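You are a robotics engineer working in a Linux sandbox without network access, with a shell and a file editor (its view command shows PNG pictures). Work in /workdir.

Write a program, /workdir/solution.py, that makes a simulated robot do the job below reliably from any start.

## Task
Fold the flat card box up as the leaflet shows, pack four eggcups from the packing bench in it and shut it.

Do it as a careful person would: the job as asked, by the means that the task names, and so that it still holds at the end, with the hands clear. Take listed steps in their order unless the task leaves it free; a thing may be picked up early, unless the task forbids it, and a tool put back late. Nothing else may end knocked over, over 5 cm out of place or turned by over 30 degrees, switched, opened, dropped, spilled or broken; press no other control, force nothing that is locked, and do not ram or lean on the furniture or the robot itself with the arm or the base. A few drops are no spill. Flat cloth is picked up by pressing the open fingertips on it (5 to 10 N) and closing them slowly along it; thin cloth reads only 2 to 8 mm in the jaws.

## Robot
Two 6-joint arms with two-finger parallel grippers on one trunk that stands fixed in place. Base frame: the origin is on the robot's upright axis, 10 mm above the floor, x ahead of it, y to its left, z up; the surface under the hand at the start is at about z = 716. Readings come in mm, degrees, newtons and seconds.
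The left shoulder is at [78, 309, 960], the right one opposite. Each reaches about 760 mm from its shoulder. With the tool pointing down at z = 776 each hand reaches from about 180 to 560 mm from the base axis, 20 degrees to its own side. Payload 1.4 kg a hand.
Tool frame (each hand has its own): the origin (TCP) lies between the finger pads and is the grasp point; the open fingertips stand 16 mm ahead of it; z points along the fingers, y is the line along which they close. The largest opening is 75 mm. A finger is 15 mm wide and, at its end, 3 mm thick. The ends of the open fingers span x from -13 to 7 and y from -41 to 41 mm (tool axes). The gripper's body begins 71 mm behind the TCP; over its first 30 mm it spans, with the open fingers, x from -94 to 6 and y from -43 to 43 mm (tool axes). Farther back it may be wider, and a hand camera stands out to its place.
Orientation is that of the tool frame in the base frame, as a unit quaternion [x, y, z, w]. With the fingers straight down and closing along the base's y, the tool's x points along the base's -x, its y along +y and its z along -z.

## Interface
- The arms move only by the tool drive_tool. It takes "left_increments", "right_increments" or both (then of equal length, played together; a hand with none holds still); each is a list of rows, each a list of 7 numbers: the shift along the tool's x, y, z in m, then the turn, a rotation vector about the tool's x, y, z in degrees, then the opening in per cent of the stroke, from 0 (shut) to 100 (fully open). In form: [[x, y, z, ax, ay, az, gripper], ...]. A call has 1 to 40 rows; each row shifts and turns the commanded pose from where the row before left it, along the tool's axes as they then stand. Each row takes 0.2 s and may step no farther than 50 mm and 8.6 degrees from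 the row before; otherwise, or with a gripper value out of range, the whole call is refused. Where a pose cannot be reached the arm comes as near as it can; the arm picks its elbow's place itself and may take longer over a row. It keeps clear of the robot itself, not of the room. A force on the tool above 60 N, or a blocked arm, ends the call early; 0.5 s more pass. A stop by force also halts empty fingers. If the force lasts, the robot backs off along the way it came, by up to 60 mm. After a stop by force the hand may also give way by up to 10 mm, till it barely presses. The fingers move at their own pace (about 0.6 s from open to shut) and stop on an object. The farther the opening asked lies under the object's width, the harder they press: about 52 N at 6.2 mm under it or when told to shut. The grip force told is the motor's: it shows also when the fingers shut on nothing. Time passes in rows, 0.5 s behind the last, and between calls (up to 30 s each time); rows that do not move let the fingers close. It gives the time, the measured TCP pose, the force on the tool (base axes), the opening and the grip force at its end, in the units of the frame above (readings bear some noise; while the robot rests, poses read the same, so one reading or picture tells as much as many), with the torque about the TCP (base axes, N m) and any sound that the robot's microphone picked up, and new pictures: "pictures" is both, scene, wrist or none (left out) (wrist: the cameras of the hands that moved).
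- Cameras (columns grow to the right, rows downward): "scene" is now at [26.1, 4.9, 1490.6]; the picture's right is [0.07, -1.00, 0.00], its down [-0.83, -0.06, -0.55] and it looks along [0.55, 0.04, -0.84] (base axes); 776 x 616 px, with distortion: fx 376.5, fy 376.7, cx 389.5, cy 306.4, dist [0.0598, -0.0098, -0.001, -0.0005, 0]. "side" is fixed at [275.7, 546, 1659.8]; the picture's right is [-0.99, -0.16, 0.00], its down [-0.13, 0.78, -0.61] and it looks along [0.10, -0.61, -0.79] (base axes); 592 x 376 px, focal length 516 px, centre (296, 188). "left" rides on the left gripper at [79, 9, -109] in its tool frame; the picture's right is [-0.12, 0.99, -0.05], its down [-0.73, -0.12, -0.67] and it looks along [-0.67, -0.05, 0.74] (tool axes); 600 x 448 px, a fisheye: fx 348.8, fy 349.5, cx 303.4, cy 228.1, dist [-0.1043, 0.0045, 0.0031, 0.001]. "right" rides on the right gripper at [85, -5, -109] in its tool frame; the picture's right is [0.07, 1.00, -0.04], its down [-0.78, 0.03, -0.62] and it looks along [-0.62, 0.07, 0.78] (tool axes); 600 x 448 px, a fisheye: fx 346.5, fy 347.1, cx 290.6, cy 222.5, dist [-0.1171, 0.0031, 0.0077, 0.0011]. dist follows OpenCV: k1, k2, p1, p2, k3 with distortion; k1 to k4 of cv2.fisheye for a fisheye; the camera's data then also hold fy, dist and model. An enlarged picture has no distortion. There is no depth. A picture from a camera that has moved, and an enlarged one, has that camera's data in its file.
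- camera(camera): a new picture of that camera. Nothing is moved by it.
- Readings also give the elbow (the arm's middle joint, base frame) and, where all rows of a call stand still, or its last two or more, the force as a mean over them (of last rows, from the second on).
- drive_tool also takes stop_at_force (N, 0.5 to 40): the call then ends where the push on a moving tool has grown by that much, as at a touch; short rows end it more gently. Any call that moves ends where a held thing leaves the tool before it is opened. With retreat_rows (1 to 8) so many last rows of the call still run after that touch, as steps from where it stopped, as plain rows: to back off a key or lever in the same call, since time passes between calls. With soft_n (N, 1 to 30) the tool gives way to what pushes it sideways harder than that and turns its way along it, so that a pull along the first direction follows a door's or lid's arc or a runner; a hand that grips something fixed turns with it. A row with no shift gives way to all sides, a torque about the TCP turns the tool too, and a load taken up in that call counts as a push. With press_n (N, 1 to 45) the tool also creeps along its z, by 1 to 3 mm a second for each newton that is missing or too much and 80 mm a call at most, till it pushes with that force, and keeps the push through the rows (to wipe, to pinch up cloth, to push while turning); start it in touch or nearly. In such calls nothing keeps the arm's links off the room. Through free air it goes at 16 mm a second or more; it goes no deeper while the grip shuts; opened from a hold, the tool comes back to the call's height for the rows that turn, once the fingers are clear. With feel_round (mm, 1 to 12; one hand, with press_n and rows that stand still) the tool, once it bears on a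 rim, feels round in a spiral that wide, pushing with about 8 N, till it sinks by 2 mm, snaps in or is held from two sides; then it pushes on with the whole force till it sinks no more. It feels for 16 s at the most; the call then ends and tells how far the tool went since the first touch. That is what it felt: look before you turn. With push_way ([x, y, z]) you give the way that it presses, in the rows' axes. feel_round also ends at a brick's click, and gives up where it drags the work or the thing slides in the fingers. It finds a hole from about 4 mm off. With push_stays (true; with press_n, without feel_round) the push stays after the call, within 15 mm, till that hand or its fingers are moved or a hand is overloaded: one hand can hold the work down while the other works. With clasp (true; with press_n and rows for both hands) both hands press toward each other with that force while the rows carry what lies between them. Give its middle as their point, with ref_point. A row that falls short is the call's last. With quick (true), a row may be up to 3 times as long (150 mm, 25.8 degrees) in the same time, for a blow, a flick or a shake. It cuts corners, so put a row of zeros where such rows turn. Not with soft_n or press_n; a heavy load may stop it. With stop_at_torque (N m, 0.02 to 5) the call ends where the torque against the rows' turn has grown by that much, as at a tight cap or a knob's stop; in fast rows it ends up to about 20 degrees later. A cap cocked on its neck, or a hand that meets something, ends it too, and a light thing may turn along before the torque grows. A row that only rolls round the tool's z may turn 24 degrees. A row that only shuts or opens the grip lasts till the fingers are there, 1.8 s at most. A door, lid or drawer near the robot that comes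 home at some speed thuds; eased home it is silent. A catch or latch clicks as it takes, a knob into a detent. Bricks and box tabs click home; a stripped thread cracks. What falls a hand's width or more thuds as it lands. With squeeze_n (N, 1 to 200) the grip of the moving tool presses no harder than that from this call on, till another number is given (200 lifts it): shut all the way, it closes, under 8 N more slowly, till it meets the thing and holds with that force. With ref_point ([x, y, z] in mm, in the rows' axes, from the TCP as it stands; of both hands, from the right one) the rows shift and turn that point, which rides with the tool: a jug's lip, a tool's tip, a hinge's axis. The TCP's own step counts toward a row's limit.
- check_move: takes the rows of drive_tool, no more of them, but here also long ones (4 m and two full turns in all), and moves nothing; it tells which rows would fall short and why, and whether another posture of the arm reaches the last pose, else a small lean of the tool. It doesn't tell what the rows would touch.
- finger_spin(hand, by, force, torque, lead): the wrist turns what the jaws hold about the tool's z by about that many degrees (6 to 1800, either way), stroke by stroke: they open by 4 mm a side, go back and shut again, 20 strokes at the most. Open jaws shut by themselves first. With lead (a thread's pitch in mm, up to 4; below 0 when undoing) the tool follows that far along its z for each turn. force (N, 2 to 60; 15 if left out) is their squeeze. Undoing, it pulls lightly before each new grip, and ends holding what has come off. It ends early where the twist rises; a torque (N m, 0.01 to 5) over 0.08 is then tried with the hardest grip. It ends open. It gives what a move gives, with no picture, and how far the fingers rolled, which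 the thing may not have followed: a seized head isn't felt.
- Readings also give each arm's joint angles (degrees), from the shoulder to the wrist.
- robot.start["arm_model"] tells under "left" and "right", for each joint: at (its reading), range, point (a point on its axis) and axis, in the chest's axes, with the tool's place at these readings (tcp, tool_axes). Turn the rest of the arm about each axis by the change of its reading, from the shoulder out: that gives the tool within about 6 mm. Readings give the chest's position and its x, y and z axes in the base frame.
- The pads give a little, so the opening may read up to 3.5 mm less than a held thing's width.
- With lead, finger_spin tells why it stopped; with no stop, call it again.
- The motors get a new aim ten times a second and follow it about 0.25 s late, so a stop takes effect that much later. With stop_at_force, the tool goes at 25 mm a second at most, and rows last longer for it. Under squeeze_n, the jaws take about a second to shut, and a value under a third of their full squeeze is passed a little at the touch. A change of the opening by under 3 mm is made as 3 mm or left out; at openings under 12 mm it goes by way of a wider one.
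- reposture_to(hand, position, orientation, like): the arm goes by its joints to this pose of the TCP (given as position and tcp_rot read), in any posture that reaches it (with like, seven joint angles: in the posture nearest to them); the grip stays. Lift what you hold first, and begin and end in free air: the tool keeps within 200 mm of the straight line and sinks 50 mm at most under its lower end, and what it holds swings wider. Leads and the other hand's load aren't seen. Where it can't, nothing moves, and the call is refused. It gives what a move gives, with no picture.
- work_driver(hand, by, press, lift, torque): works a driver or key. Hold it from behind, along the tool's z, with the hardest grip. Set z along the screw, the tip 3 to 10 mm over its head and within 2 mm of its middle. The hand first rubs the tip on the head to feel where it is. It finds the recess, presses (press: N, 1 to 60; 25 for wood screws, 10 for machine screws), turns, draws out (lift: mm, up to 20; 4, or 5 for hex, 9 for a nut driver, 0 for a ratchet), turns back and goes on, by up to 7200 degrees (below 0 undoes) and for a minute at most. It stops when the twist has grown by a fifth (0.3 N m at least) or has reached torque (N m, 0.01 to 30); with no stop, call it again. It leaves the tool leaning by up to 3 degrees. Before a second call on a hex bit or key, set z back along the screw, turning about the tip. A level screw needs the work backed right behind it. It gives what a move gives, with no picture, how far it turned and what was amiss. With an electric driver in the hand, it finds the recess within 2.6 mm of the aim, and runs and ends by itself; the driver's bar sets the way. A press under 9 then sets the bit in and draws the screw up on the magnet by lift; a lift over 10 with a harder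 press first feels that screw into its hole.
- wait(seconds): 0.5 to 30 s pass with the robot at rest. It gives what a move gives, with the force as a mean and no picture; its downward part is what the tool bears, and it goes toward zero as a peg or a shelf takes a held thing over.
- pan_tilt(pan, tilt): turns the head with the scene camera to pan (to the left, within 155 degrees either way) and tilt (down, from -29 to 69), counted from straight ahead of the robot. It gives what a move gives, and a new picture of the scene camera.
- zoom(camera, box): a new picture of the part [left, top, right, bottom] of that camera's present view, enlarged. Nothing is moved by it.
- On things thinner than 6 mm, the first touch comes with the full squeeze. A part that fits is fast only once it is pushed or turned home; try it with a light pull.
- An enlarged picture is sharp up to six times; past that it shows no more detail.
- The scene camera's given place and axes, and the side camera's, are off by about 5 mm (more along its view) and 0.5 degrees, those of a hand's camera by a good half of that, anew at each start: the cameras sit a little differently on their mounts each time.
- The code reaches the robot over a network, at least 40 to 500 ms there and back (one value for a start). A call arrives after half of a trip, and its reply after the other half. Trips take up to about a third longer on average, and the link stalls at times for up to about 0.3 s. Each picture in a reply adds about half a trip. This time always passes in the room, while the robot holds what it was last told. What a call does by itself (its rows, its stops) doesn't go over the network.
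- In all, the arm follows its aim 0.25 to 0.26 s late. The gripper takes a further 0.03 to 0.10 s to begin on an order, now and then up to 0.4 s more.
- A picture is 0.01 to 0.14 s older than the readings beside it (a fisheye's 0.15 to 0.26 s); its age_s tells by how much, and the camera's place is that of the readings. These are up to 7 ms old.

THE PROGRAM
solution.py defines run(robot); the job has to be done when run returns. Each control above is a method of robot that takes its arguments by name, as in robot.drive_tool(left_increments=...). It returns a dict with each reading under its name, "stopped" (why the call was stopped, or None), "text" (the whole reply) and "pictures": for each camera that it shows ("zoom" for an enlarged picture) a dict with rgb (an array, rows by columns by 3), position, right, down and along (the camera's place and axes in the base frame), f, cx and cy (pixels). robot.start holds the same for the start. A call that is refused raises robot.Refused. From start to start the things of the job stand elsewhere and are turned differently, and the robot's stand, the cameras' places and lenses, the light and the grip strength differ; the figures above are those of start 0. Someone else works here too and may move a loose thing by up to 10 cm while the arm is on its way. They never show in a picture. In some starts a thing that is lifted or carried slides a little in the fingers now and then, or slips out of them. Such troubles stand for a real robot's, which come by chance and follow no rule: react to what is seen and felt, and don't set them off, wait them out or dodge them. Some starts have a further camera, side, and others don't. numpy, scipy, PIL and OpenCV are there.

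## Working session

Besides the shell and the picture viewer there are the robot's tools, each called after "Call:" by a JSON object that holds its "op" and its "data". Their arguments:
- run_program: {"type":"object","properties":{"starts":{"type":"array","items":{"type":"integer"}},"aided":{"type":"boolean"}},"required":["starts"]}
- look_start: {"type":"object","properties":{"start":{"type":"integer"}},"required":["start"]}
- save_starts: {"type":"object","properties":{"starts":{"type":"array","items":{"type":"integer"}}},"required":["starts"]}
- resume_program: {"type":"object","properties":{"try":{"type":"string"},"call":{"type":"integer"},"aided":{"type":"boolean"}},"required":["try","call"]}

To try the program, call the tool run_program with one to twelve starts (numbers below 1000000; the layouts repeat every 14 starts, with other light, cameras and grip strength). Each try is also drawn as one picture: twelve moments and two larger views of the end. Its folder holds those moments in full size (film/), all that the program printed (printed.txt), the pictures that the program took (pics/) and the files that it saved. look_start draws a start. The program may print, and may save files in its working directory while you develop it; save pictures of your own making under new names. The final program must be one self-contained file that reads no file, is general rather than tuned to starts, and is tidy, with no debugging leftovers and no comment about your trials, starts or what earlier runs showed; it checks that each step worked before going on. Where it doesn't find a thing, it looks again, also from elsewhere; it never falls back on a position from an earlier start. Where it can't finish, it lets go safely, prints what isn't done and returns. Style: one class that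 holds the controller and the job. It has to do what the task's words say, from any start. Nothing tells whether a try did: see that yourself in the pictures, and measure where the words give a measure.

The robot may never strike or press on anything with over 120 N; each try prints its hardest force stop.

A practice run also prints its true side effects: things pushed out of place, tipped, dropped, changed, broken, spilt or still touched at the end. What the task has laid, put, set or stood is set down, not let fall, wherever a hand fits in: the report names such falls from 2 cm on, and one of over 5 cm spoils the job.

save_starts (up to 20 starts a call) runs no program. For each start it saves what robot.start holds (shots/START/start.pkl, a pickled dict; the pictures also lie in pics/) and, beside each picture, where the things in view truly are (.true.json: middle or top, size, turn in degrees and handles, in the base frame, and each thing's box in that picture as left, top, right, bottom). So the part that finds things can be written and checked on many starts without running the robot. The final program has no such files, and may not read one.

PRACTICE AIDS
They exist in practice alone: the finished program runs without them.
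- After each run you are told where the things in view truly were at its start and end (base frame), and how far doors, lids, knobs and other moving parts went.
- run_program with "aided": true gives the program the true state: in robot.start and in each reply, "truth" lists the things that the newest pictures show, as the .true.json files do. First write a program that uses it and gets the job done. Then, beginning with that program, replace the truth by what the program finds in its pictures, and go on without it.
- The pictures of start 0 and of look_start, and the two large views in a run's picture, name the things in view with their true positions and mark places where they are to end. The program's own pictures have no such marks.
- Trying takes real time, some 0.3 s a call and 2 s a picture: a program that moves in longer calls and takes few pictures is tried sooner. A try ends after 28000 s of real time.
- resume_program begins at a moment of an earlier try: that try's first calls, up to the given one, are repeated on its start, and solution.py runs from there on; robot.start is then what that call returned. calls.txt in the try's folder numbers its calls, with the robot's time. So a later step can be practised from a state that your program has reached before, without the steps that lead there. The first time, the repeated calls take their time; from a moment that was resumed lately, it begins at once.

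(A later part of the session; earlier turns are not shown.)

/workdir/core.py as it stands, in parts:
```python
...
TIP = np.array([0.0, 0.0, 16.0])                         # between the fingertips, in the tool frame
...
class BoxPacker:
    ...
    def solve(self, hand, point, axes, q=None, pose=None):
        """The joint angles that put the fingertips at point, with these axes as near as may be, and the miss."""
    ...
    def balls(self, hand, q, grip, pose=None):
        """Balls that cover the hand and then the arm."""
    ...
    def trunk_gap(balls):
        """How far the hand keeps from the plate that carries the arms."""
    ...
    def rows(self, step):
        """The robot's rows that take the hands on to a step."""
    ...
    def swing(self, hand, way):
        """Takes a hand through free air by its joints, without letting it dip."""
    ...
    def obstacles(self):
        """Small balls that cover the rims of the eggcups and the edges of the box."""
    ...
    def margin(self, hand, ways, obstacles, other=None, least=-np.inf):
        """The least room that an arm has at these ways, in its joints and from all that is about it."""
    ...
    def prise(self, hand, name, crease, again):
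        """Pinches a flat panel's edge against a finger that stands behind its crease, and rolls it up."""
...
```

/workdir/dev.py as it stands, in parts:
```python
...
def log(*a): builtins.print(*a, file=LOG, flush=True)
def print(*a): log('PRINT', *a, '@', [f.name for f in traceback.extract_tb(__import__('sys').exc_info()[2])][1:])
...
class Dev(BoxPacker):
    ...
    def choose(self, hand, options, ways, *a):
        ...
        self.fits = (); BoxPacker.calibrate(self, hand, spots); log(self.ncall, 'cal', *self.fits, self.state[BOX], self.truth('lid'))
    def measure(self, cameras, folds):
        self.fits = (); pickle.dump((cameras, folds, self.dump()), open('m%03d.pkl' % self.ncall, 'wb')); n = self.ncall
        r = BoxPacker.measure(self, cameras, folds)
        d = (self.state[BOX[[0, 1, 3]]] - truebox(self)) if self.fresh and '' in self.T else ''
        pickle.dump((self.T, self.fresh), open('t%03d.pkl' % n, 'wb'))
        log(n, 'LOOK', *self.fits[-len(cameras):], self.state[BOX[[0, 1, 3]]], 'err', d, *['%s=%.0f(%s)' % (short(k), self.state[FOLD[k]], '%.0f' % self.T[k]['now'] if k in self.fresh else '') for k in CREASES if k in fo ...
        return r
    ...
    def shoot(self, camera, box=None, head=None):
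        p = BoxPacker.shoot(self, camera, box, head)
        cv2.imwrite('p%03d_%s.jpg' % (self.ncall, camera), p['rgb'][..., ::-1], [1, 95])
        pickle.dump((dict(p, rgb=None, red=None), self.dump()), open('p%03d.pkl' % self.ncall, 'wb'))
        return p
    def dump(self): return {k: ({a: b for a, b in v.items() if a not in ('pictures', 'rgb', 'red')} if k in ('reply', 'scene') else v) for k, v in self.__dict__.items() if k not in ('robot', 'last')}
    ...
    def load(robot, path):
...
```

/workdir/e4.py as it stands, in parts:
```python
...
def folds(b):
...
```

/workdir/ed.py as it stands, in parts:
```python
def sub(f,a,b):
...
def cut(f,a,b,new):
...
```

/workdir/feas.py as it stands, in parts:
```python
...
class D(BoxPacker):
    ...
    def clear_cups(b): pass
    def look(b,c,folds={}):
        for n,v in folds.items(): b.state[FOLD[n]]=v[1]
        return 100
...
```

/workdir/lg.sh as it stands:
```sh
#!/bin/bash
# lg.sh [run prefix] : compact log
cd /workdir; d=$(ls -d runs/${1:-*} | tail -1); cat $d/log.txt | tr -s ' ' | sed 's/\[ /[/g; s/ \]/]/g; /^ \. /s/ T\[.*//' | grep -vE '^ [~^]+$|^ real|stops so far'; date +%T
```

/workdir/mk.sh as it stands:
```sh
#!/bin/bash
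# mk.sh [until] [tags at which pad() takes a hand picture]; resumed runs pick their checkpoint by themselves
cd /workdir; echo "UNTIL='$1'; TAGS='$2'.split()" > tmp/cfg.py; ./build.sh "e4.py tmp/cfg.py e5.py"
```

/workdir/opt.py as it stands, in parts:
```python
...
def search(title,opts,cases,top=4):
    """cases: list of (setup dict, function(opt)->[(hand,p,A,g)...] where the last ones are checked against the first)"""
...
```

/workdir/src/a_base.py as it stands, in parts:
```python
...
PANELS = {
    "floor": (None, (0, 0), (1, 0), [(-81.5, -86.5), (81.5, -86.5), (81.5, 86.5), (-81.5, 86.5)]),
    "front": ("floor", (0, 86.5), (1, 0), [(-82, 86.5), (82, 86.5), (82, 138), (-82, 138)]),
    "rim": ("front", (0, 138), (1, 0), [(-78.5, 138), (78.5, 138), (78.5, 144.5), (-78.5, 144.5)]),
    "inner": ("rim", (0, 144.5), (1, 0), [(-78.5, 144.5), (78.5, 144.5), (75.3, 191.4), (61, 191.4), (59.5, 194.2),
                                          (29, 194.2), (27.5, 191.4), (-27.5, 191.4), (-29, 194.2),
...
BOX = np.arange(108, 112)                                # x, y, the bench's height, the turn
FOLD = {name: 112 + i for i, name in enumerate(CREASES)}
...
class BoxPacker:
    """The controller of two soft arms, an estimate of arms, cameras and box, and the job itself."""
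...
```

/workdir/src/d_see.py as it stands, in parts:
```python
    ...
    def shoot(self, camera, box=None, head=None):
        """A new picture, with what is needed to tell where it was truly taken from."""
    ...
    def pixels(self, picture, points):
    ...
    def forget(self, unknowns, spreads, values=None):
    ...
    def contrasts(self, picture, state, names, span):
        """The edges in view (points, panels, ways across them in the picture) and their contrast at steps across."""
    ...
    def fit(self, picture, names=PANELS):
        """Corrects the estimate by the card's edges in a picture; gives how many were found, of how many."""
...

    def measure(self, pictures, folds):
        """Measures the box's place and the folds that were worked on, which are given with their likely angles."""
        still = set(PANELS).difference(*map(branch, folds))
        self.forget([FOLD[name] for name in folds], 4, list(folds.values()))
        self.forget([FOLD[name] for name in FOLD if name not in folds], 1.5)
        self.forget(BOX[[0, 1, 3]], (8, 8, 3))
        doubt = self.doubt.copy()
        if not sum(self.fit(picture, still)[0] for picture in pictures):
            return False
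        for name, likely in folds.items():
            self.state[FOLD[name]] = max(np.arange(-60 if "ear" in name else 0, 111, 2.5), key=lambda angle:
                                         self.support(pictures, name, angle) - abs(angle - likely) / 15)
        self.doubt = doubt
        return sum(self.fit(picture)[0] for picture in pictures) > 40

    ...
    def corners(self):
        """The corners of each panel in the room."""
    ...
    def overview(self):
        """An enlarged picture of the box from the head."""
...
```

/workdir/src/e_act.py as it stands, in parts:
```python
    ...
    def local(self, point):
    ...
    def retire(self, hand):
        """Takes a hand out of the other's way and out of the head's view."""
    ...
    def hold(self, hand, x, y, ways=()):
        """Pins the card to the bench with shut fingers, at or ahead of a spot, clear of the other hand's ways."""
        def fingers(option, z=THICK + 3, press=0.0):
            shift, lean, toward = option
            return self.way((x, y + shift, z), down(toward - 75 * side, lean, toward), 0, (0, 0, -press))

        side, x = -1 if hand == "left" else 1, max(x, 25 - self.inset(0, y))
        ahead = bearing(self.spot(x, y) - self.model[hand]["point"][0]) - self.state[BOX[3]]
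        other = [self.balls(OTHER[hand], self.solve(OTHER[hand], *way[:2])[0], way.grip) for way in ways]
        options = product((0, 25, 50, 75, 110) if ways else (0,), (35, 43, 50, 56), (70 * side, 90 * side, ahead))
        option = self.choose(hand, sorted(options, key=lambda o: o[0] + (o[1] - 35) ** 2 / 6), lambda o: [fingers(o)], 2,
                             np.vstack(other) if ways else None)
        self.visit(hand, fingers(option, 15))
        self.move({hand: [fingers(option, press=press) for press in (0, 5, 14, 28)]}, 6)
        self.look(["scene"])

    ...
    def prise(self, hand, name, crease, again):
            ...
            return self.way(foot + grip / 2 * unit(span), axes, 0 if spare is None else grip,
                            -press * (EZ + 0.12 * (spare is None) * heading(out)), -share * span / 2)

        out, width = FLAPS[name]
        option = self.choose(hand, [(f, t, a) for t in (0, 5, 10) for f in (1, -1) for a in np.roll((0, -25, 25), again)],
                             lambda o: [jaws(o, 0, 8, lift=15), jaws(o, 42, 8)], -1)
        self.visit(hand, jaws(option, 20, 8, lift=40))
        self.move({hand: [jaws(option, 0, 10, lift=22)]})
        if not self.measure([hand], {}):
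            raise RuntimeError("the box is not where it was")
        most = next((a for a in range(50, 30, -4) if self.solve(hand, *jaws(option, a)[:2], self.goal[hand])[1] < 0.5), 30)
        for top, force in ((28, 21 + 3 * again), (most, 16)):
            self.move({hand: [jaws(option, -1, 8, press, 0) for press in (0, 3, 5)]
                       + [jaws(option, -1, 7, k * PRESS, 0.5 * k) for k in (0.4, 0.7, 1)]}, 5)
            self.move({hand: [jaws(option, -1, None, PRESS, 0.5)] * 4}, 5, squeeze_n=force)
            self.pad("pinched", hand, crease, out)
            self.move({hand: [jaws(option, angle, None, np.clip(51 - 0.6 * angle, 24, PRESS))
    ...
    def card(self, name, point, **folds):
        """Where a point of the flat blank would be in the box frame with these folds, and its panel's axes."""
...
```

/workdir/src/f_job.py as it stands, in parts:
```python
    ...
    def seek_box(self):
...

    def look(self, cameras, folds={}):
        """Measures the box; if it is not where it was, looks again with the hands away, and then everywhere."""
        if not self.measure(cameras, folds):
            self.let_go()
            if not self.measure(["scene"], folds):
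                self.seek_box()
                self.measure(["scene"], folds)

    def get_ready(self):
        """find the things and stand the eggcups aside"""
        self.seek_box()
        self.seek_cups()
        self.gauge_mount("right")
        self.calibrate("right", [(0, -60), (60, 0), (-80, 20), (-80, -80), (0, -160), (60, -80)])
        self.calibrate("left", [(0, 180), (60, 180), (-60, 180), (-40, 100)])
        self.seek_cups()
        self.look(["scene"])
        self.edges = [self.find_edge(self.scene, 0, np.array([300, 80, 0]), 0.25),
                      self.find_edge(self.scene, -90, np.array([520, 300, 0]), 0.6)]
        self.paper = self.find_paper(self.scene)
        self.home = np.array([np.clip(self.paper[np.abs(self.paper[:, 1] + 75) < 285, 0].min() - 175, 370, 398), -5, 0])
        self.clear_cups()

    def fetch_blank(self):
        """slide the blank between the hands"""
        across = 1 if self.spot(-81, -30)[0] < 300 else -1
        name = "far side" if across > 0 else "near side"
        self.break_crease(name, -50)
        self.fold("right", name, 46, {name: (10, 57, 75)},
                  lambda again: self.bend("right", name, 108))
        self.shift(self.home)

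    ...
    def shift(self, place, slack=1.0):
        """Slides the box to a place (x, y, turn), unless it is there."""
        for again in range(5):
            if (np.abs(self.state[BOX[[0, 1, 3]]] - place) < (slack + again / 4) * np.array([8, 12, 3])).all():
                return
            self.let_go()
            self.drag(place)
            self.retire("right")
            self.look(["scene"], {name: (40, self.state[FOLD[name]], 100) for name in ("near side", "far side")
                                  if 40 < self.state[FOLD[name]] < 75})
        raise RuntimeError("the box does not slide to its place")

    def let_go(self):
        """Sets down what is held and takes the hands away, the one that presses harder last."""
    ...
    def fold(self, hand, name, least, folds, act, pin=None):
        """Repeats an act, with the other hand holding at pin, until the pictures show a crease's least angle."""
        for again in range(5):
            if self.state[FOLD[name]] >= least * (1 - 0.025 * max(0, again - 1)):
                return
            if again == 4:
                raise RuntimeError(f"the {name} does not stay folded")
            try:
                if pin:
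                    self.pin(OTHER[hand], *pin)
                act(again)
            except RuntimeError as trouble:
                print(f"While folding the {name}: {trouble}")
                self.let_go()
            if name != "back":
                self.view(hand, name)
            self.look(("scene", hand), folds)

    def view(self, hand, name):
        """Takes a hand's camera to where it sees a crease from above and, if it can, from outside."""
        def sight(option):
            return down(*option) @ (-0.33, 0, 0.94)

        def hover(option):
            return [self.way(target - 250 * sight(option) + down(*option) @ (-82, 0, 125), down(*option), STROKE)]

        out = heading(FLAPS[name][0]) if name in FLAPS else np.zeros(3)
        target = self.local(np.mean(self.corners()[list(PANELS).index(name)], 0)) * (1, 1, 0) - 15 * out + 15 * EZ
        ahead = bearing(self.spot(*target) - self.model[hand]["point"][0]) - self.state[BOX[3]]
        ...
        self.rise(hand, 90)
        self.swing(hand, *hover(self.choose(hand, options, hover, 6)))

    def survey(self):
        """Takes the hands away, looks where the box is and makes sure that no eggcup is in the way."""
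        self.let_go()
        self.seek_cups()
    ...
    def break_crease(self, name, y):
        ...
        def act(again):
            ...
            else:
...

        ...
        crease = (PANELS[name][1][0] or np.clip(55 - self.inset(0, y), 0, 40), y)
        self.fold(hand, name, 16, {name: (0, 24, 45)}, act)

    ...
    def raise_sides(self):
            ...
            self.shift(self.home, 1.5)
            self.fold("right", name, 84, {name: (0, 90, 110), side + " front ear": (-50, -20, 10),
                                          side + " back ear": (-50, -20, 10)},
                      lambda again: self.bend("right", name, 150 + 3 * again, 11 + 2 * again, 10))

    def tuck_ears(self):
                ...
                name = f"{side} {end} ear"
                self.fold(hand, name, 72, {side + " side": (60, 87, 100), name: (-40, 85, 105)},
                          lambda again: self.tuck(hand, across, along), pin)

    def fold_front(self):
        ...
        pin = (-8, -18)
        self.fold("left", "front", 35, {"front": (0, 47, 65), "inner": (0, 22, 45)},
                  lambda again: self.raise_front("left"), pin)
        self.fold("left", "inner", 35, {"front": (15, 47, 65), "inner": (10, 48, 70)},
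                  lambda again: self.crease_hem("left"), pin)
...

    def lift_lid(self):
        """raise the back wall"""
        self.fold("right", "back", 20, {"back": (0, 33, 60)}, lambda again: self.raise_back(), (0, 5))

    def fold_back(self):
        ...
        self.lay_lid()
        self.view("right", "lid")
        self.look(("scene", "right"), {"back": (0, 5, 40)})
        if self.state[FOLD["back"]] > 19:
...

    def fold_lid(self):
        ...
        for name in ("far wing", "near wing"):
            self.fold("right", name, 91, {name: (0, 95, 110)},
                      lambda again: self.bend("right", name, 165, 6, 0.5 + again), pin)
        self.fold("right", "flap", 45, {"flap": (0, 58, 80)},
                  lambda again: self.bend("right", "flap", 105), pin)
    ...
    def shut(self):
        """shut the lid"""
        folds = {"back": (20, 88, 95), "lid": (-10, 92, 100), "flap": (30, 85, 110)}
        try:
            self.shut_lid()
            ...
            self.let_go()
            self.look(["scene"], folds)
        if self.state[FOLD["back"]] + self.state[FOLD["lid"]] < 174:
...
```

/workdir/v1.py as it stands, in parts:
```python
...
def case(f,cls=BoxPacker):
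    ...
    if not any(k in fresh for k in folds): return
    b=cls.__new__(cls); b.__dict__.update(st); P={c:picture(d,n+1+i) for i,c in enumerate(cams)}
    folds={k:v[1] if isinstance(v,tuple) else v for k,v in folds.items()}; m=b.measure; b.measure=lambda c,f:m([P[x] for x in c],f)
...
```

```bash
cd /workdir && cat > tmp/ed1.py <<'EOF'
from ed import *
f='src/f_job.py'
cut(f,'    def look(self','    def get_ready','''    def look(self, folds={}, *pictures):
        """Measures the box; if it is not where it was, looks again with the hands away, and then everywhere."""
        if not self.measure([self.overview(), *pictures], folds):
            self.let_go()
            if not self.measure([self.overview(), *pictures], folds):
                self.seek_box()
                self.measure([self.overview(), *pictures], folds)

''')
sub(f,'self.look(["scene"])','self.look()')
sub(f,'''self.look(["scene"], {name: (40, self.state[FOLD[name]], 100) for name in ("near side", "far side")
                                  if 40''','''self.look({name: self.state[FOLD[name]] for name in ("near side", "far side") if 40''')
sub(f,'''            if name != "back":
                self.view(hand, name)
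            self.look(("scene", hand), folds)
''','''            self.look(folds, *[self.view(hand, name, folds)] if name != "back" else [])
''')
sub(f,'''    def view(self, hand, name):
        """Takes a hand's camera to where it sees a crease from above and, if it can, from outside."""''','''    def view(self, hand, name, folds):
        """A hand's picture of a panel from above and, if it can be had, from outside; the hand then goes away."""''')
sub(f,'''self.local(np.mean(self.corners()[list(PANELS).index(name)], 0)) * (1, 1, 0)''','''self.card(name, (*np.mean(PANELS[name][3], 0), 0), **folds)[0] * (1, 1, 0)''')
sub(f,'''        self.swing(hand, *hover(self.choose(hand, options, hover, 6)))
''','''        self.swing(hand, *hover(self.choose(hand, options, hover, 6)))
        picture = self.shoot(hand)
        self.retire(hand)
        return picture
''')
sub(f,'{name: (10, 57, 75)}','{name: 57}'); sub(f,'{name: (0, 24, 45)}','{name: 24}')
sub(f,'''{name: (0, 90, 110), side + " front ear": (-50, -20, 10),
                                          side + " back ear": (-50, -20, 10)}''','{name: 90, side + " front ear": -20, side + " back ear": -20}')
sub(f,'{side + " side": (60, 87, 100), name: (-40, 85, 105)}','{side + " side": 87, name: 85}')
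sub(f,'{"front": (0, 47, 65), "inner": (0, 22, 45)}','{"front": 47, "inner": 22}')
sub(f,'{"front": (15, 47, 65), "inner": (10, 48, 70)}','{"front": 47, "inner": 48}')
sub(f,'{"back": (0, 33, 60)}','{"back": 33}')
sub(f,'''        self.view("right", "lid")
        self.look(("scene", "right"), {"back": (0, 5, 40)})''','''        self.look({"back": 5}, self.view("right", "lid", {"back": 5}))''')
sub(f,'{name: (0, 95, 110)}','{name: 95}'); sub(f,'{"flap": (0, 58, 80)}','{"flap": 58}')
sub(f,'''        folds = {"back": (20, 88, 95), "lid": (-10, 92, 100), "flap": (30, 85, 110)}
''','')
sub(f,'self.look(["scene"], folds)','self.look({"back": 88, "lid": 92, "flap": 85})')
sub('src/e_act.py','self.measure([hand], {})','self.measure([self.shoot(hand)], {})')
cut('dev.py','    def measure(','        d = (self.state','''    def measure(self, cameras, folds):
        self.fits = (); n = self.ncall; pickle.dump(([p['n'] for p in cameras], folds, self.dump()), open('m%03d.pkl' % n, 'wb'))
        self.fresh = set().union(*[p['fresh'] for p in cameras])
        r = BoxPacker.measure(self, cameras, folds)
''')
sub('dev.py','''        p = BoxPacker.shoot(self, camera, box, head)
''','''        p = BoxPacker.shoot(self, camera, box, head); p.update(n=self.ncall, fresh=self.fresh)
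''')
sub('feas.py','''    def look(b,c,folds={}):
        for n,v in folds.items(): b.state[FOLD[n]]=v[1]''','''    def look(b,folds={},*p):
        for n,v in folds.items(): b.state[FOLD[n]]=v''')
sub('v1.py',"P={c:picture(d,n+1+i) for i,c in enumerate(cams)}","P={c:picture(d,c if isinstance(c,int) else n+1+i) for i,c in enumerate(cams)}")
EOF
./py tmp/ed1.py; grep -n '"scene"' src/*.py | cut -c1-150; grep -n 'def overview' -A8 src/d_see.py; ./mk.sh; ./py feas.py 398,-5,0
cat > tmp/ls.py <<'EOF'
import json,glob
for s in range(14):
    T=json.load(open(glob.glob(f'shots/{s}/pics/*scene.true.json')[0]))
    T=T if isinstance(T,list) else T.get('things',T)
    for t in T:
        if t['name'].startswith('flat') and ',' not in t['name'] and ':' not in t['name']: print(s,t['name'],t.get('centre'),round(t['yaw']%360-180)); break
EOF
./py tmp/ls.py; grep -h edges runs/06[5-7]*/log.txt | sort | uniq | head -20
```

```text
src/a_base.py:73:MOUNT = {"left": np.arange(90, 96), "right": np.arange(96, 102), "scene": np.arange(102, 108)}
src/a_base.py:196:        spread[MOUNT["scene"]] = [5, 5, 10, 0.5, 0.5, 0.5]
src/d_see.py:240:        return self.shoot("scene", np.tile((at.min(0) + at.max(0)) / 2, 2) + half * np.array([-1, -0.8, 1, 0.8]))
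src/e_act.py:90:        self.look(["scene"])
src/f_job.py:21:            self.scene = self.shoot("scene", head=head)
236:    def overview(self):
237-        """An enlarged picture of the box from the head."""
238-        at = self.pixels(self.scene, np.vstack(self.corners()))
239-        half = max(np.ptp(at, axis=0) / (2, 1.6)) + 22
240-        return self.shoot("scene", np.tile((at.min(0) + at.max(0)) / 2, 2) + half * np.array([-1, -0.8, 1, 0.8]))
241-
242-    def find_paper(self, picture):
243-        """The places that white things such as the leaflet cover: as light as the card, but bluer."""
244-        view = cv2.blur(self.bench_map(picture), (3, 3))[::4, ::4]
0 flat card box [380.0, -240.0, 717.0] -17
1 flat card box [502.0, -292.0, 727.0] -2
2 flat card box [516.0, -275.0, 723.0] 17
3 flat card box [494.0, -183.0, 720.0] 25
4 flat card box [351.0, -161.0, 718.0] -9
5 flat card box [358.0, -174.0, 717.0] 32
6 flat card box [439.0, -276.0, 720.0] 22
7 flat card box [410.0, -264.0, 732.0] 2
8 flat card box [409.0, -245.0, 728.0] -27
9 flat card box [366.0, -256.0, 732.0] 3
10 flat card box [518.0, -193.0, 729.0] -33
11 flat card box [537.0, -54.0, 730.0] -19
12 flat card box [460.0, -295.0, 736.0] -1
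13 flat card box [487.0, -184.0, 732.0] 10
   edges [(-1, 222), (-88, -338)] home [398.  -5.   0.]
   edges [(-2, 222), (-85, -377)] home [370.  -5.   0.]
   edges [(-2, 224), (-86, -386)] home [370.  -5.   0.]
   edges [(1, 231), (-93, -434)] home [398.  -5.   0.]
   edges [(2, 251), (-88, -395)] home [398.  -5.   0.]
   edges [(3, 347), (-89, -385)] home [398.  -5.   0.]
   edges [(4, 237), (-92, -426)] home [398.  -5.   0.]
   edges [(5, 353), (-89, -385)] home [398.  -5.   0.]
   edges [(9, 316), (-84, -345)] home [398.  -5.   0.]
   edges [(9, 317), (-84, -347)] home [398.  -5.   0.]
PRINT While trying to lift the blank's edges off the bench: the far side does not stay folded @ ['break_creases', 'break_crease', 'fold']
PRINT While trying to lift the blank's edges off the bench: the inner does not stay folded @ ['break_creases', 'break_crease', 'fold']
PRINT While trying to lift the blank's edges off the bench: the near wing does not stay folded @ ['break_creases', 'break_crease', 'fold']Traceback (most recent call last):
  File "/workdir/feas.py", line 53, in <module>
    for a in sys.argv[1:]: b=go(*map(float,a.split(',')))
                             ~~^^^^^^^^^^^^^^^^^^^^^^^^^^
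  File "/workdir/feas.py", line 49, in go
    try: getattr(b,s)()
         ~~~~~~~~~~~~^^
  File "/workdir/solution.py", line 1265, in fetch_blank
    self.fold("right", name, 46, {name: 57},
    ~~~~~~~~~^^^^^^^^^^^^^^^^^^^^^^^^^^^^^^^
              lambda again: self.bend("right", name, 108))
              ^^^^^^^^^^^^^^^^^^^^^^^^^^^^^^^^^^^^^^^^^^^^
  File "/workdir/solution.py", line 1343, in fold
    act(again)
    ~~~^^^^^^^
  File "/workdir/solution.py", line 1266, in <lambda>
    lambda again: self.bend("right", name, 108))
                  ~~~~~~~~~^^^^^^^^^^^^^^^^^^^^
  File "/workdir/solution.py", line 900, in bend
    axes, foot = self.stance(name, 0)
                 ~~~~~~~~~~~^^^^^^^^^
  File "/workdir/solution.py", line 847, in stance
    self.hold("left", -25 * heading(out)[0], 5 if "side" in name else -185, ways(option))
    ~~~~~~~~~^^^^^^^^^^^^^^^^^^^^^^^^^^^^^^^^^^^^^^^^^^^^^^^^^^^^^^^^^^^^^^^^^^^^^^^^^^^^
  File "/workdir/solution.py", line 821, in hold
    self.look(["scene"])
    ~~~~~~~~~^^^^^^^^^^^
  File "/workdir/feas.py", line 26, in look
    for n,v in folds.items(): b.state[FOLD[n]]=v
               ^^^^^^^^^^^
AttributeError: 'list' object has no attribute 'items'
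```

```bash
cd /workdir && sed -i 's/self.look(\["scene"\])/self.look()/' src/e_act.py && ./mk.sh && ./py feas.py 398,-5,0; ./lg.sh 067_start7 | awk '/checkpoint fold_back/{f=1} f' | head -32 | cut -c1-200; echo; ./lg.sh 067_start5 | awk '/checkpoint gauge_arms/{f=1} f' | tail -n +16 | head -40 | cut -c1-200
```

```text
398.0 -5.0 0.0
== checkpoint fold_back call 432 t 1059.0 T[402 -6 732 -6 t0] front=89.4 rim=88.1 inner=91.1 back=4.6 lid=-3.0? flap=27.8? FS=89.2 FFE=89.6 FBE=84.2 FW=27.0? NS=89.2 NFE=89.6 NBE=85.0 NW=29.4?
436 LOOK s206/242 [402. -5.7 -5.8] err [-1. 0.3 0.2] 
440 LOOK s105/165 [401.6 -4.6 -6.2] err [-1.4 0.6 -0.2] NS=96(89) 
444 LOOK s207/242 [401.8 -4.2 -6.4] err [-1.2 -0.2 -0.4] 
448 LOOK s93/117 [402.4 -2.7 -7.] err [-0.6 2. -0.5] 
 . 452 torque 145 u -3.0 v -15 z 27.9 Fu -5.5 Fv -0.4 Fz -0.4 g 50.5 3
 . 454 bent u -24.4 v -16 z 6.3 Fu -3.5 Fv -0.9 Fz -7.2 g 50.2 2
 . 455 off u 12.6 v -16 z 28.1 Fu 0.2 Fv 0.4 Fz -0.1 g 50.0 0
458 LOOK s87/110 r60/78 [402.1 -3.9 -6.6] err [-0.9 0.9 -0.2] FW=93(94) NS=96(89) 
464 LOOK s189/236 [401.9 -5. -6.4] err [-1.1 0. -0.4] 
468 LOOK s96/161 [404.2 -2. -7.8] err [1.3 2.8 -1.4] 
472 LOOK s186/234 [402. -4.5 -6.6] err [-1. -0.5 -0.6] 
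476 LOOK s0/155 [402. -4.5 -6.6] err [-0.8 -0.4 0.] LOST
479 LOOK s186/237 [401.9 -3.3 -6.9] err [-1.1 -0.3 0.1] 
 . 483 torque 145 u -50.6 v 12 z 37.0 Fu -0.1 Fv 0.4 Fz -0.5 g 50.0 0
 . 485 bent u -41.9 v 24 z 2.3 Fu 0.6 Fv 0.5 Fz -3.1 g 50.0 0
 . 486 off u 12.0 v 16 z 27.1 Fu 0.1 Fv -0.2 Fz 0.4 g 50.0 0
489 LOOK s0/175 r0/135 [401.9 -3.3 -6.9] err [-5.2 -26.4 -16.9] NW=95(28) LOST
492 LOOK s0/210 [401.9 -3.3 -6.9] err [-5.1 -26.3 -16.9] NW=95(28) LOST
495 LOOK s180/235 [406.6 22.6 9.4] err [-0.4 -0.4 -0.6] NW=26(28) 
497 LOOK s183/235 [406.5 22.6 9.4] err [-0.5 -0.4 -0.6] 
501 LOOK s0/162 [406.5 22.6 9.4] err [-0.5 -0.7 0.1] LOST
504 LOOK s181/235 [406.3 24.8 8.8] err [-0.7 -0.2 -0.2] 
506 LOOK s180/236 [406.3 24.6 8.8] err [-0.7 -0.4 -0.2] 
510 LOOK s0/162 [406.3 24.6 8.8] err [-0.9 -0. 0.1] LOST
513 LOOK s182/236 [406.4 25.4 8.6] err [-0.6 -0.6 -0.4] 
 . 517 torque 145 u -51.5 v 16 z 36.8 Fu -0.1 Fv 0.4 Fz -0.8 g 50.0 0
 . 519 bent u -42.2 v 20 z 0.3 Fu 0.1 Fv 0.4 Fz -6.2 g 50.0 0
 . 520 off u 12.7 v 16 z 25.9 Fu 0.1 Fv 0.1 Fz 0.6 g 50.0 0
523 LOOK s0/165 r0/121 [406.4 25.4 8.6] err [12.6 -22.5 -21.4] NW=95(27) LOST
526 LOOK s0/206 [406.4 25.4 8.6] err [12.4 -22.6 -21.4] NW=95() LOST
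529 LOOK s181/226 [392.7 48. 29.7] err [-1.3 0. -0.3] NW=26() 

 . 230 a 28 u 5.4 v -24 z 4.1 Fu -3.3 Fv -0.1 Fz -33.9 g 5.7 26
 . 233 pinched u 55.4 v -22 z -5.1 Fu -3.7 Fv 0.2 Fz -33.9 g 68.4 10
 . 234 a 50 u 7.4 v -24 z 8.2 Fu -3.1 Fv 0.1 Fz -22.0 g 3.0 10
237 LOOK s241/273 l187/244 [368.5 -3.7 -1.8] err [-4.5 2.9 0.1] rim=1(16) inner=12(58) 
243 LOOK l89/148 [369.7 -4.2 -1.6] err [-3.3 2.4 0.2] rim=1(16) inner=12(58) 
 . 246 pinched u 45.3 v 3 z -5.3 Fu -3.4 Fv -0.1 Fz -32.8 g 54.0 10
 . 247 a 28 u 7.9 v 0 z 4.7 Fu -3.6 Fv -0.0 Fz -33.3 g 5.3 30
 . 250 pinched u 53.0 v 4 z -5.0 Fu -3.5 Fv 0.0 Fz -33.0 g 65.0 10
 . 251 a 50 u 10.4 v 1 z 8.7 Fu -3.6 Fv 0.2 Fz -21.5 g 2.3 30
254 LOOK s241/272 l184/244 [369. 2.6 -1.8] err [-4.6 3. -0.1] rim=1(20) inner=10(60) 
PRINT While trying to lift the blank's edges off the bench: the inner does not stay folded @ ['break_creases', 'break_crease', 'fold']
260 LOOK l86/147 [371.1 1.8 -1.7] err [-2.5 2.2 0.] rim=1(20) inner=10(60) 
 . 263 pinched u 54.0 v 6 z -5.0 Fu -3.6 Fv 0.1 Fz -33.3 g 64.2 7
 . 264 a 28 u 4.5 v 4 z 4.9 Fu -3.2 Fv -0.2 Fz -33.5 g 4.9 9
 . 267 pinched u 51.7 v 5 z -4.6 Fu -3.3 Fv -0.2 Fz -31.5 g 65.4 9
 . 268 a 50 u 5.5 v 2 z 8.7 Fu -2.8 Fv -0.1 Fz -22.2 g 2.7 18
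271 LOOK s241/278 l182/243 [369.7 3.3 -1.6] err [-4.7 2.9 0.1] rim=1(20) inner=10(60) 
277 LOOK l93/152 [371.9 2.3 -1.4] err [-2.5 1.9 0.3] rim=1(20) inner=10(60) 
 . 280 pinched u 49.0 v 29 z -4.3 Fu -3.4 Fv -0.1 Fz -32.7 g 58.9 10
 . 281 a 28 u 7.9 v 27 z 5.1 Fu -3.6 Fv -0.1 Fz -32.9 g 4.6 24
 . 284 pinched u 55.0 v 29 z -3.3 Fu -3.7 Fv 0.0 Fz -33.1 g 66.5 10
 . 285 a 50 u 9.9 v 27 z 8.5 Fu -3.7 Fv 0.2 Fz -20.9 g 2.7 16
288 LOOK s242/274 l181/242 [370.4 6.9 -1.6] err [-4.4 2.5 0.3] rim=1(19) inner=15(60) 
294 LOOK l95/149 [373.1 6.1 -1.4] err [-1.7 1.7 0.5] rim=1(19) inner=15(60) 
 . 297 pinched u 48.5 v -17 z -5.4 Fu -3.3 Fv 0.1 Fz -32.4 g 57.4 5
 . 298 a 28 u 5.9 v -20 z 4.3 Fu -3.2 Fv 0.0 Fz -33.3 g 5.3 30
 . 301 pinched u 52.7 v -21 z -5.0 Fu -3.6 Fv 0.1 Fz -32.8 g 63.8 8
 . 302 a 50 u 7.6 v -24 z 8.9 Fu -2.9 Fv 0.3 Fz -22.5 g 2.7 18
305 LOOK s241/278 l179/240 [370.8 10.2 -1.6] err [-4.6 2.8 0.1] rim=1(20) inner=0(60) 
311 LOOK l83/146 [372.9 9.4 -1.4] err [-2.5 2. 0.3] rim=1(20) inner=0(60) 
 . 314 pinched u 29.0 v 4 z -4.1 Fu -2.6 Fv -0.4 Fz -31.1 g 35.3 10
 . 315 a 28 u 8.4 v 2 z 4.4 Fu -3.6 Fv 0.1 Fz -32.6 g 4.6 32
 . 318 pinched u 56.1 v 4 z -4.7 Fu -3.8 Fv 0.2 Fz -33.8 g 67.3 10
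 . 319 a 50 u 12.2 v 1 z 9.1 Fu -3.9 Fv 0.3 Fz -21.4 g 2.7 28
322 LOOK s241/277 l178/243 [371.2 17.8 -1.6] err [-4.4 2.4 0.1] rim=1(27) inner=10(60) 
PRINT While trying to lift the blank's edges off the bench: the inner does not stay folded @ ['break_creases', 'break_crease', 'fold']
325 drag [370. -5. 0.]
334 LOOK s264/329 [371.9 -8.1 -2.1] err [-4.1 2.9 -0.1] NS=51() 
338 LOOK l82/146 [373.6 -8.4 -1.8] err [-2.8 2.6 0.4] rim=1(27) inner=10(60) 
 . 341 pinched u 52.6 v 4 z -4.9 Fu -3.5 Fv 0.0 Fz -32.8 g 63.8 5
```

```bash
cd /workdir && ./lg.sh 067_start5 | awk '/^4[0-9][0-9] LOOK/{f=1} f' | tail -n 42 | cut -c1-170; cat > v3.py <<'EOF'
from v1 import *
import re
for d in sorted(glob.glob('runs/%s*'%sys.argv[1])):
    out=[]
    for l in open(d+'/log.txt'):
        m=re.match(r'(\d+) LOOK.*LOST',l)
        if m:
            n=int(m[1]); cams,folds,st=pickle.load(open(f'{d}/m{n:03d}.pkl','rb'))
            if folds: continue
            b=BoxPacker.__new__(BoxPacker); b.__dict__.update(st); P=[picture(d,c if isinstance(c,int) else n+1+i) for i,c in enumerate(cams)]
            b.forget(BOX[[0,1,3]],(8,8,3)); out.append((n,cams[0],b.fit(P[0]),re.search(r'err (\[.*?\])?',l)[1]))
    print(d,*out[:8])
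EOF
./py v3.py 067
```

```text
423 LOOK r97/129 [376.4 9.3 -2.2] err [-2. 0.1 0.1] 
 . 426 pinched u 37.4 v 2 z -2.4 Fu -4.8 Fv -0.0 Fz -34.4 g 51.7 17
 . 427 a 28 u 35.4 v 0 z 18.2 Fu -5.4 Fv 0.1 Fz -34.1 g 50.2 17
 . 430 pinched u 37.8 v 2 z -2.4 Fu -4.8 Fv 0.0 Fz -34.4 g 54.0 17
 . 431 a 50 u 29.2 v 0 z 32.0 Fu -5.2 Fv 0.4 Fz -23.1 g 38.8 18
434 LOOK s233/314 r112/155 [373.5 12.2 -2.6] err [-3.7 2.6 0.] FW=12(22) 
440 LOOK r94/124 [375.7 10.2 -2.9] err [-1.5 0.6 -0.3] FW=13(22) 
 . 443 pinched u 37.4 v 27 z -2.6 Fu -4.7 Fv -0.1 Fz -36.1 g 49.4 17
 . 444 a 28 u 34.0 v 26 z 14.8 Fu -6.0 Fv 0.2 Fz -33.4 g 36.5 20
 . 447 pinched u 38.3 v 27 z -2.6 Fu -4.8 Fv -0.2 Fz -35.9 g 52.8 10
 . 448 a 50 u 25.4 v 25 z 28.4 Fu -6.8 Fv 0.7 Fz -19.1 g 33.4 13
451 LOOK s237/310 r114/160 [372.9 13.4 -3.1] err [-4.1 2.8 0.1] FW=26(35) 
457 LOOK r91/104 [373.1 11.6 -3.] err [-4. 1. 0.3] FW=26(35) 
 . 460 pinched u 39.5 v -6 z -0.5 Fu -3.8 Fv 0.5 Fz -32.5 g 52.1 16
 . 461 a 28 u 36.5 v -5 z 18.6 Fu -4.7 Fv 0.1 Fz -33.7 g 50.2 17
 . 464 pinched u 41.9 v -2 z 0.0 Fu -4.0 Fv 0.5 Fz -33.6 g 55.5 10
 . 465 a 50 u 30.9 v 0 z 30.9 Fu -5.1 Fv -0.3 Fz -23.4 g 38.8 18
468 LOOK s234/297 r91/107 [372.5 12.2 -3.] err [-4.2 2.5 -0.] flap=16(22) FW=26(35) 
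474 LOOK r83/95 [373.1 11.7 -2.9] err [-3.6 2. 0.1] FW=26(35) 
 . 477 pinched u 38.4 v 22 z -0.4 Fu -3.8 Fv 0.5 Fz -33.0 g 51.7 20
 . 478 a 28 u 35.6 v 22 z 15.9 Fu -5.3 Fv 0.0 Fz -33.5 g 37.2 20
 . 481 pinched u 40.0 v 22 z -0.7 Fu -3.7 Fv 0.5 Fz -32.3 g 54.3 11
 . 482 a 50 u -0.9 v 24 z 9.0 Fu -1.7 Fv -0.8 Fz -24.8 g 3.0 13
485 LOOK s231/318 r56/128 [372.5 10. -3.] err [-4.2 2.3 -0.] flap=45(66) FW=26(35) 
491 LOOK r35/65 [371.7 12.3 -2.7] err [-5. 4.7 0.5] flap=45(66) FW=26(35) LOST
PRINT While folding the near wing: the box is not where it was @ ['act', 'prise']
495 LOOK s186/262 r154/271 [372.5 10.3 -3.] err [-4.2 2.7 0.2] flap=45(66) FW=26(35) NW=-1(0) 
501 LOOK r35/59 [370.9 12.8 -2.4] err [-5.8 5.1 0.7] flap=45(66) FW=26(35) LOST
PRINT While folding the near wing: the box is not where it was @ ['act', 'prise']
505 LOOK s186/261 r164/270 [372.4 10.2 -3.] err [-4.2 2.6 0.1] flap=45(66) FW=27(35) NW=-1(0) 
511 LOOK r66/86 [371.2 12.6 -2.5] err [-5.4 5. 0.6] flap=45(66) FW=27(35) 
 >> 513 right hand out of reach, approached as far as the arm can: row 10 (row 10: the arm would meet the robot's body; short by 15.0 mm and 3.0 degrees)
PRINT While folding the near wing: a move was cut short: right hand out of reach, approached as far as the arm can @ ['act', 'prise', 'move', 'play', 'play']
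516 LOOK s197/268 r0/188 [371.8 8.9 -3.] err [-4.2 2.5 0.2] flap=45(66) FW=28(35) NW=-0(0) 
522 LOOK r43/59 [368.6 8.1 -2.8] err [-7.4 1.7 0.4] flap=45(66) FW=28(35) 
 >> 524 right hand out of reach, approached as far as the arm can: row 10 (row 10: the arm would meet the robot's body; short by 19.0 mm and 4.0 degrees)
 >> 524 stopped in row 10 (right hand): the force on the tool passed its limit at 79 N (the readings are from after the stop); the commanded pose is now the measured one
PRINT While folding the near wing: a move was cut short: stopped in row 10 (right hand): the force on the tool passed its limit at 79 N (the readings are from after the s
527 LOOK s187/260 r157/275 [371.8 9.1 -3.] err [-4.2 2.8 0.2] flap=45(66) FW=28(35) NW=1(0) 
PRINT While trying to lift the blank's edges off the bench: the near wing does not stay folded @ ['break_creases', 'break_crease', 'fold']
GAVE UP break_creases
00:51:34
runs/067_start1 (266, 'right', (0, 145), '[ 3.3  1.9 -0.1]') (276, 'right', (0, 150), '[ 3.   1.9 -0. ]') (286, 'right', (0, 146), '[2.7 1.9 0. ]') (296, 'right', (0, 136), '[2.6 2.  0.1]') (306, 'right', (0, 144), '[2.6 1.9 0. ]') (316, 'right', (0, 145), '[2.6 2.  0.1]') (326, 'right', (0, 147), '[2.6 1.9 0. ]') (336, 'right', (0, 133), '[2.5 1.9 0.1]')
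runs/067_start10 (508, 'scene', (0, 306), '[ -5.3 -20.7   4.2]') (509, 'scene', (0, 306), '[ -5.3 -20.7   4.2]')
runs/067_start13
runs/067_start4 (523, 'scene', (0, 304), '[  4.2 -17.7   2.2]') (524, 'scene', (0, 304), '[  4.2 -17.7   2.2]')
runs/067_start5 (491, 'right', (36, 64), '[-5.   4.7  0.5]') (501, 'right', (37, 57), '[-5.8  5.1  0.7]')
runs/067_start7 (476, 'scene', (0, 170), '[-0.8 -0.4  0. ]') (501, 'scene', (0, 175), '[-0.5 -0.7  0.1]') (510, 'scene', (0, 171), '[-0.9 -0.   0.1]') (543, 'scene', (0, 198), '[-4.6  3.1 -0.1]') (571, 'scene', (0, 199), '[-0.  -0.1 -0.4]') (580, 'scene', (0, 192), '[ 0.  -0.5 -0.3]') (612, 'scene', (0, 279), '[ 36.  -26.   -2.2]') (613, 'scene', (0, 281), '[ 36.  -26.   -2.2]')
```

```bash
cd /workdir && cat v2.py | head -30; cat > v4.py <<'EOF'
from v1 import *
ims=[]
for a in sys.argv[1:]:
    r,n=a.split(':'); d='runs/'+r.replace('s','_start'); n=int(n)
    cams,folds,st=pickle.load(open(f'{d}/m{n:03d}.pkl','rb'))
    b=BoxPacker.__new__(BoxPacker); b.__dict__.update(st); p=picture(d,cams[0] if isinstance(cams[0],int) else n+1)
    im=p['rgb'][...,::-1].copy()
    points, owners, across, steps, contrast=b.contrasts(p,b.state,PANELS,4)
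    for u,c in zip(b.pixels(p,points),contrast.max(1)): cv2.circle(im,tuple(int(v) for v in u),2,(0,255,0) if c>12 else (0,0,255),-1)
    ims.append(cv2.resize(im,(600,460)))
cv2.imwrite('tmp/v.jpg',np.hstack(ims))
EOF
./py v4.py 067s7:476 067s1:266
```

```text
from v1 import *
ims=[]
for a in sys.argv[1:]:
    r,n=a.split(':'); b,cams,folds,T,fresh,P=case('runs/%s/m%03d.pkl'%(r.replace('s','_start'),int(n)))
    b.measure(cams,folds); print(a,[(short(k),round(b.state[FOLD[k]]),T[k]) for k in folds])
    if os.environ.get('TRUE'):
        for k in T: b.state[FOLD[k]]=T[k]
    for c in cams:
        p=P[c]; b.contrasts(p,b.state,PANELS,3); at=b.at; k=list(folds)[0]
        u=b.pixels(p,np.vstack([x for nm,x in zip(b.frames(),b.corners()) if nm in branch(k)])); m=np.clip((u.min(0)+u.max(0))/2,50,500); h=min(250,max(np.ptp(u,axis=0))/2+25); s=220/h
        M=np.array([[s,0,220-s*m[0]],[0,s,180-s*m[1]]]); im=cv2.warpAffine(p['rgb'][...,::-1].copy(),M,(440,360),flags=cv2.INTER_CUBIC)
        for x in at@M[:,:2].T+M[:,2]: cv2.circle(im,tuple(np.int32(x.round())),1,(255,0,0),-1)
        ims.append(im)
while len(ims)%4: ims.append(0*ims[0])
cv2.imwrite('tmp/a.png',np.vstack([np.hstack(ims[i:i+4]) for i in range(0,len(ims),4)]))
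```

View /workdir/tmp/v.jpg

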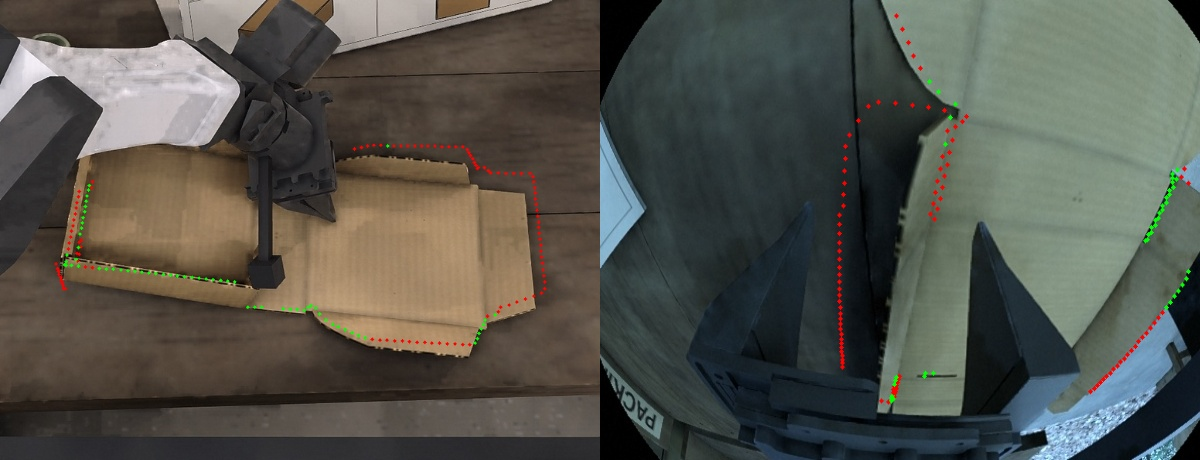

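```bash
cd /workdir && sed -n '/def balls/,$p' src/b_kin.py; cat > a30.py <<'EOF'
import pickle,sys,os
os.chdir('/workdir/tmp/dry'); sys.path.insert(0,'/workdir')
from core import *
np.set_printoptions(precision=0,suppress=True,linewidth=200)
class D(BoxPacker):
    def call(b,*a,**k): return b.reply
    def pad(b,*a): pass
    def shoot(b,*a): pass
    def measure(b,*a): return True
    def gauge_slack(b,h): pass
    def choose(b,h,o,w,*a):
        r=BoxPacker.choose(b,h,o,w,*a); print('option',r,[(x,round(b.margin(h,w(x),b.obstacles()))) for x in o if x[2]==0]); return r
    def play(b,tracks,**o):
        out=[]
        for step in zip(*tracks.values()):
            n=len(b.rows(dict(zip(tracks,step)))); h='right'
            t,A=b.aim[h]; q=b.solve(h,t+A@TIP,A,b.goal[h],b.chain)[0]; B=b.balls(h,q,50); g=[b.trunk_gap(x[None]) for x in B]
            out.append('%d:%.0f@%d'%(n,min(g),np.argmin(g)))
        print(*out[-9:],q,B[np.argmin(g)]); b.k+=1
        if b.k>5: raise StopIteration
for f in sys.argv[1:]:
    b=D.__new__(D); b.__dict__.update(pickle.load(open('/workdir/runs/'+f,'rb'))[-1]); b.k=0
    try: b.prise('right','near wing',(-77,-230),0)
    except StopIteration: pass
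EOF
./py a30.py 067_start5/m505.pkl
```

```text
    def balls(self, hand, q, grip, pose=None):
        """Balls that cover the hand and then the arm."""
        tcp, axes, points, pivots, _ = self.chain(hand, q)
        tcp, axes = pose or (tcp, axes)
        tool = self.tool_balls(grip)
        tool[:, :3] = tcp + tool[:, :3] @ axes.T
        neck = tcp + axes @ [-44, 0, -206]
        ahead = pivots[4] * np.sign(pivots[4] @ (points[4] - neck))
        above = np.cross(unit(points[3] - points[2]), pivots[2])
        arm = [(*neck + 30 * ahead, 36), (*neck + 65 * ahead, 40), (*(points[3] + points[4]) / 2, 36)]
        arm += [(*points[3] + t * (points[2] + 60 * above - points[3]), 43) for t in np.linspace(0, 1, 8)]
        arm += [(*points[2] + t * (points[1] - points[2]), 48) for t in np.linspace(0, 1, 7)]
        return np.vstack([tool, arm])

    @staticmethod
    def gap(first, second):
        return (np.linalg.norm(first[:, None, :3] - second[:, :3], axis=2) - first[:, None, 3] - second[:, 3]).min()

    @staticmethod
    def trunk_gap(balls):
        """How far the hand keeps from the plate that carries the arms."""
        x, _, z, r = balls[:34].T
        return (np.hypot(np.maximum(x - 155, 0), np.maximum(z - 850, 0)) - r).min()

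option (1, 0, np.int64(0)) [((1, 0, np.int64(0)), 9), ((-1, 0, np.int64(0)), 21), ((1, 5, np.int64(0)), 4), ((-1, 5, np.int64(0)), 20), ((1, 10, np.int64(0)), -1), ((-1, 10, np.int64(0)), 19)]
1:62@48 1:62@48 1:62@48 1:62@48 1:62@48 1:62@48 1:62@48 1:62@48 1:62@48 [  5.  16. 131.  49.  83.  98.] [  80. -298.  960.   48.]
1:62@48 1:62@48 [  5.  22. 133.  41.  84.  98.] [  80. -298.  960.   48.]
1:62@48 1:61@17 1:53@17 [  8.  16. 151.  14.  87. 100.] [ 224. -300.  810.   16.]
1:51@17 1:51@17 1:50@17 1:50@17 1:47@17 1:45@17 1:37@17 1:22@17 1:6@16 [  8.  28. 154.  11.  99. 101.] [ 177. -293.  777.   16.]
2:40@17 1:40@17 1:40@17 1:40@17 [  7.  28. 152.   6.  99. 101.] [ 211. -327.  780.   16.]
1:62@48 1:62@48 1:62@48 1:62@48 1:62@48 1:62@48 1:62@48 1:62@48 1:62@48 [  4.  40. 126.  21.  96. 101.] [  80. -299.  960.   48.]
```

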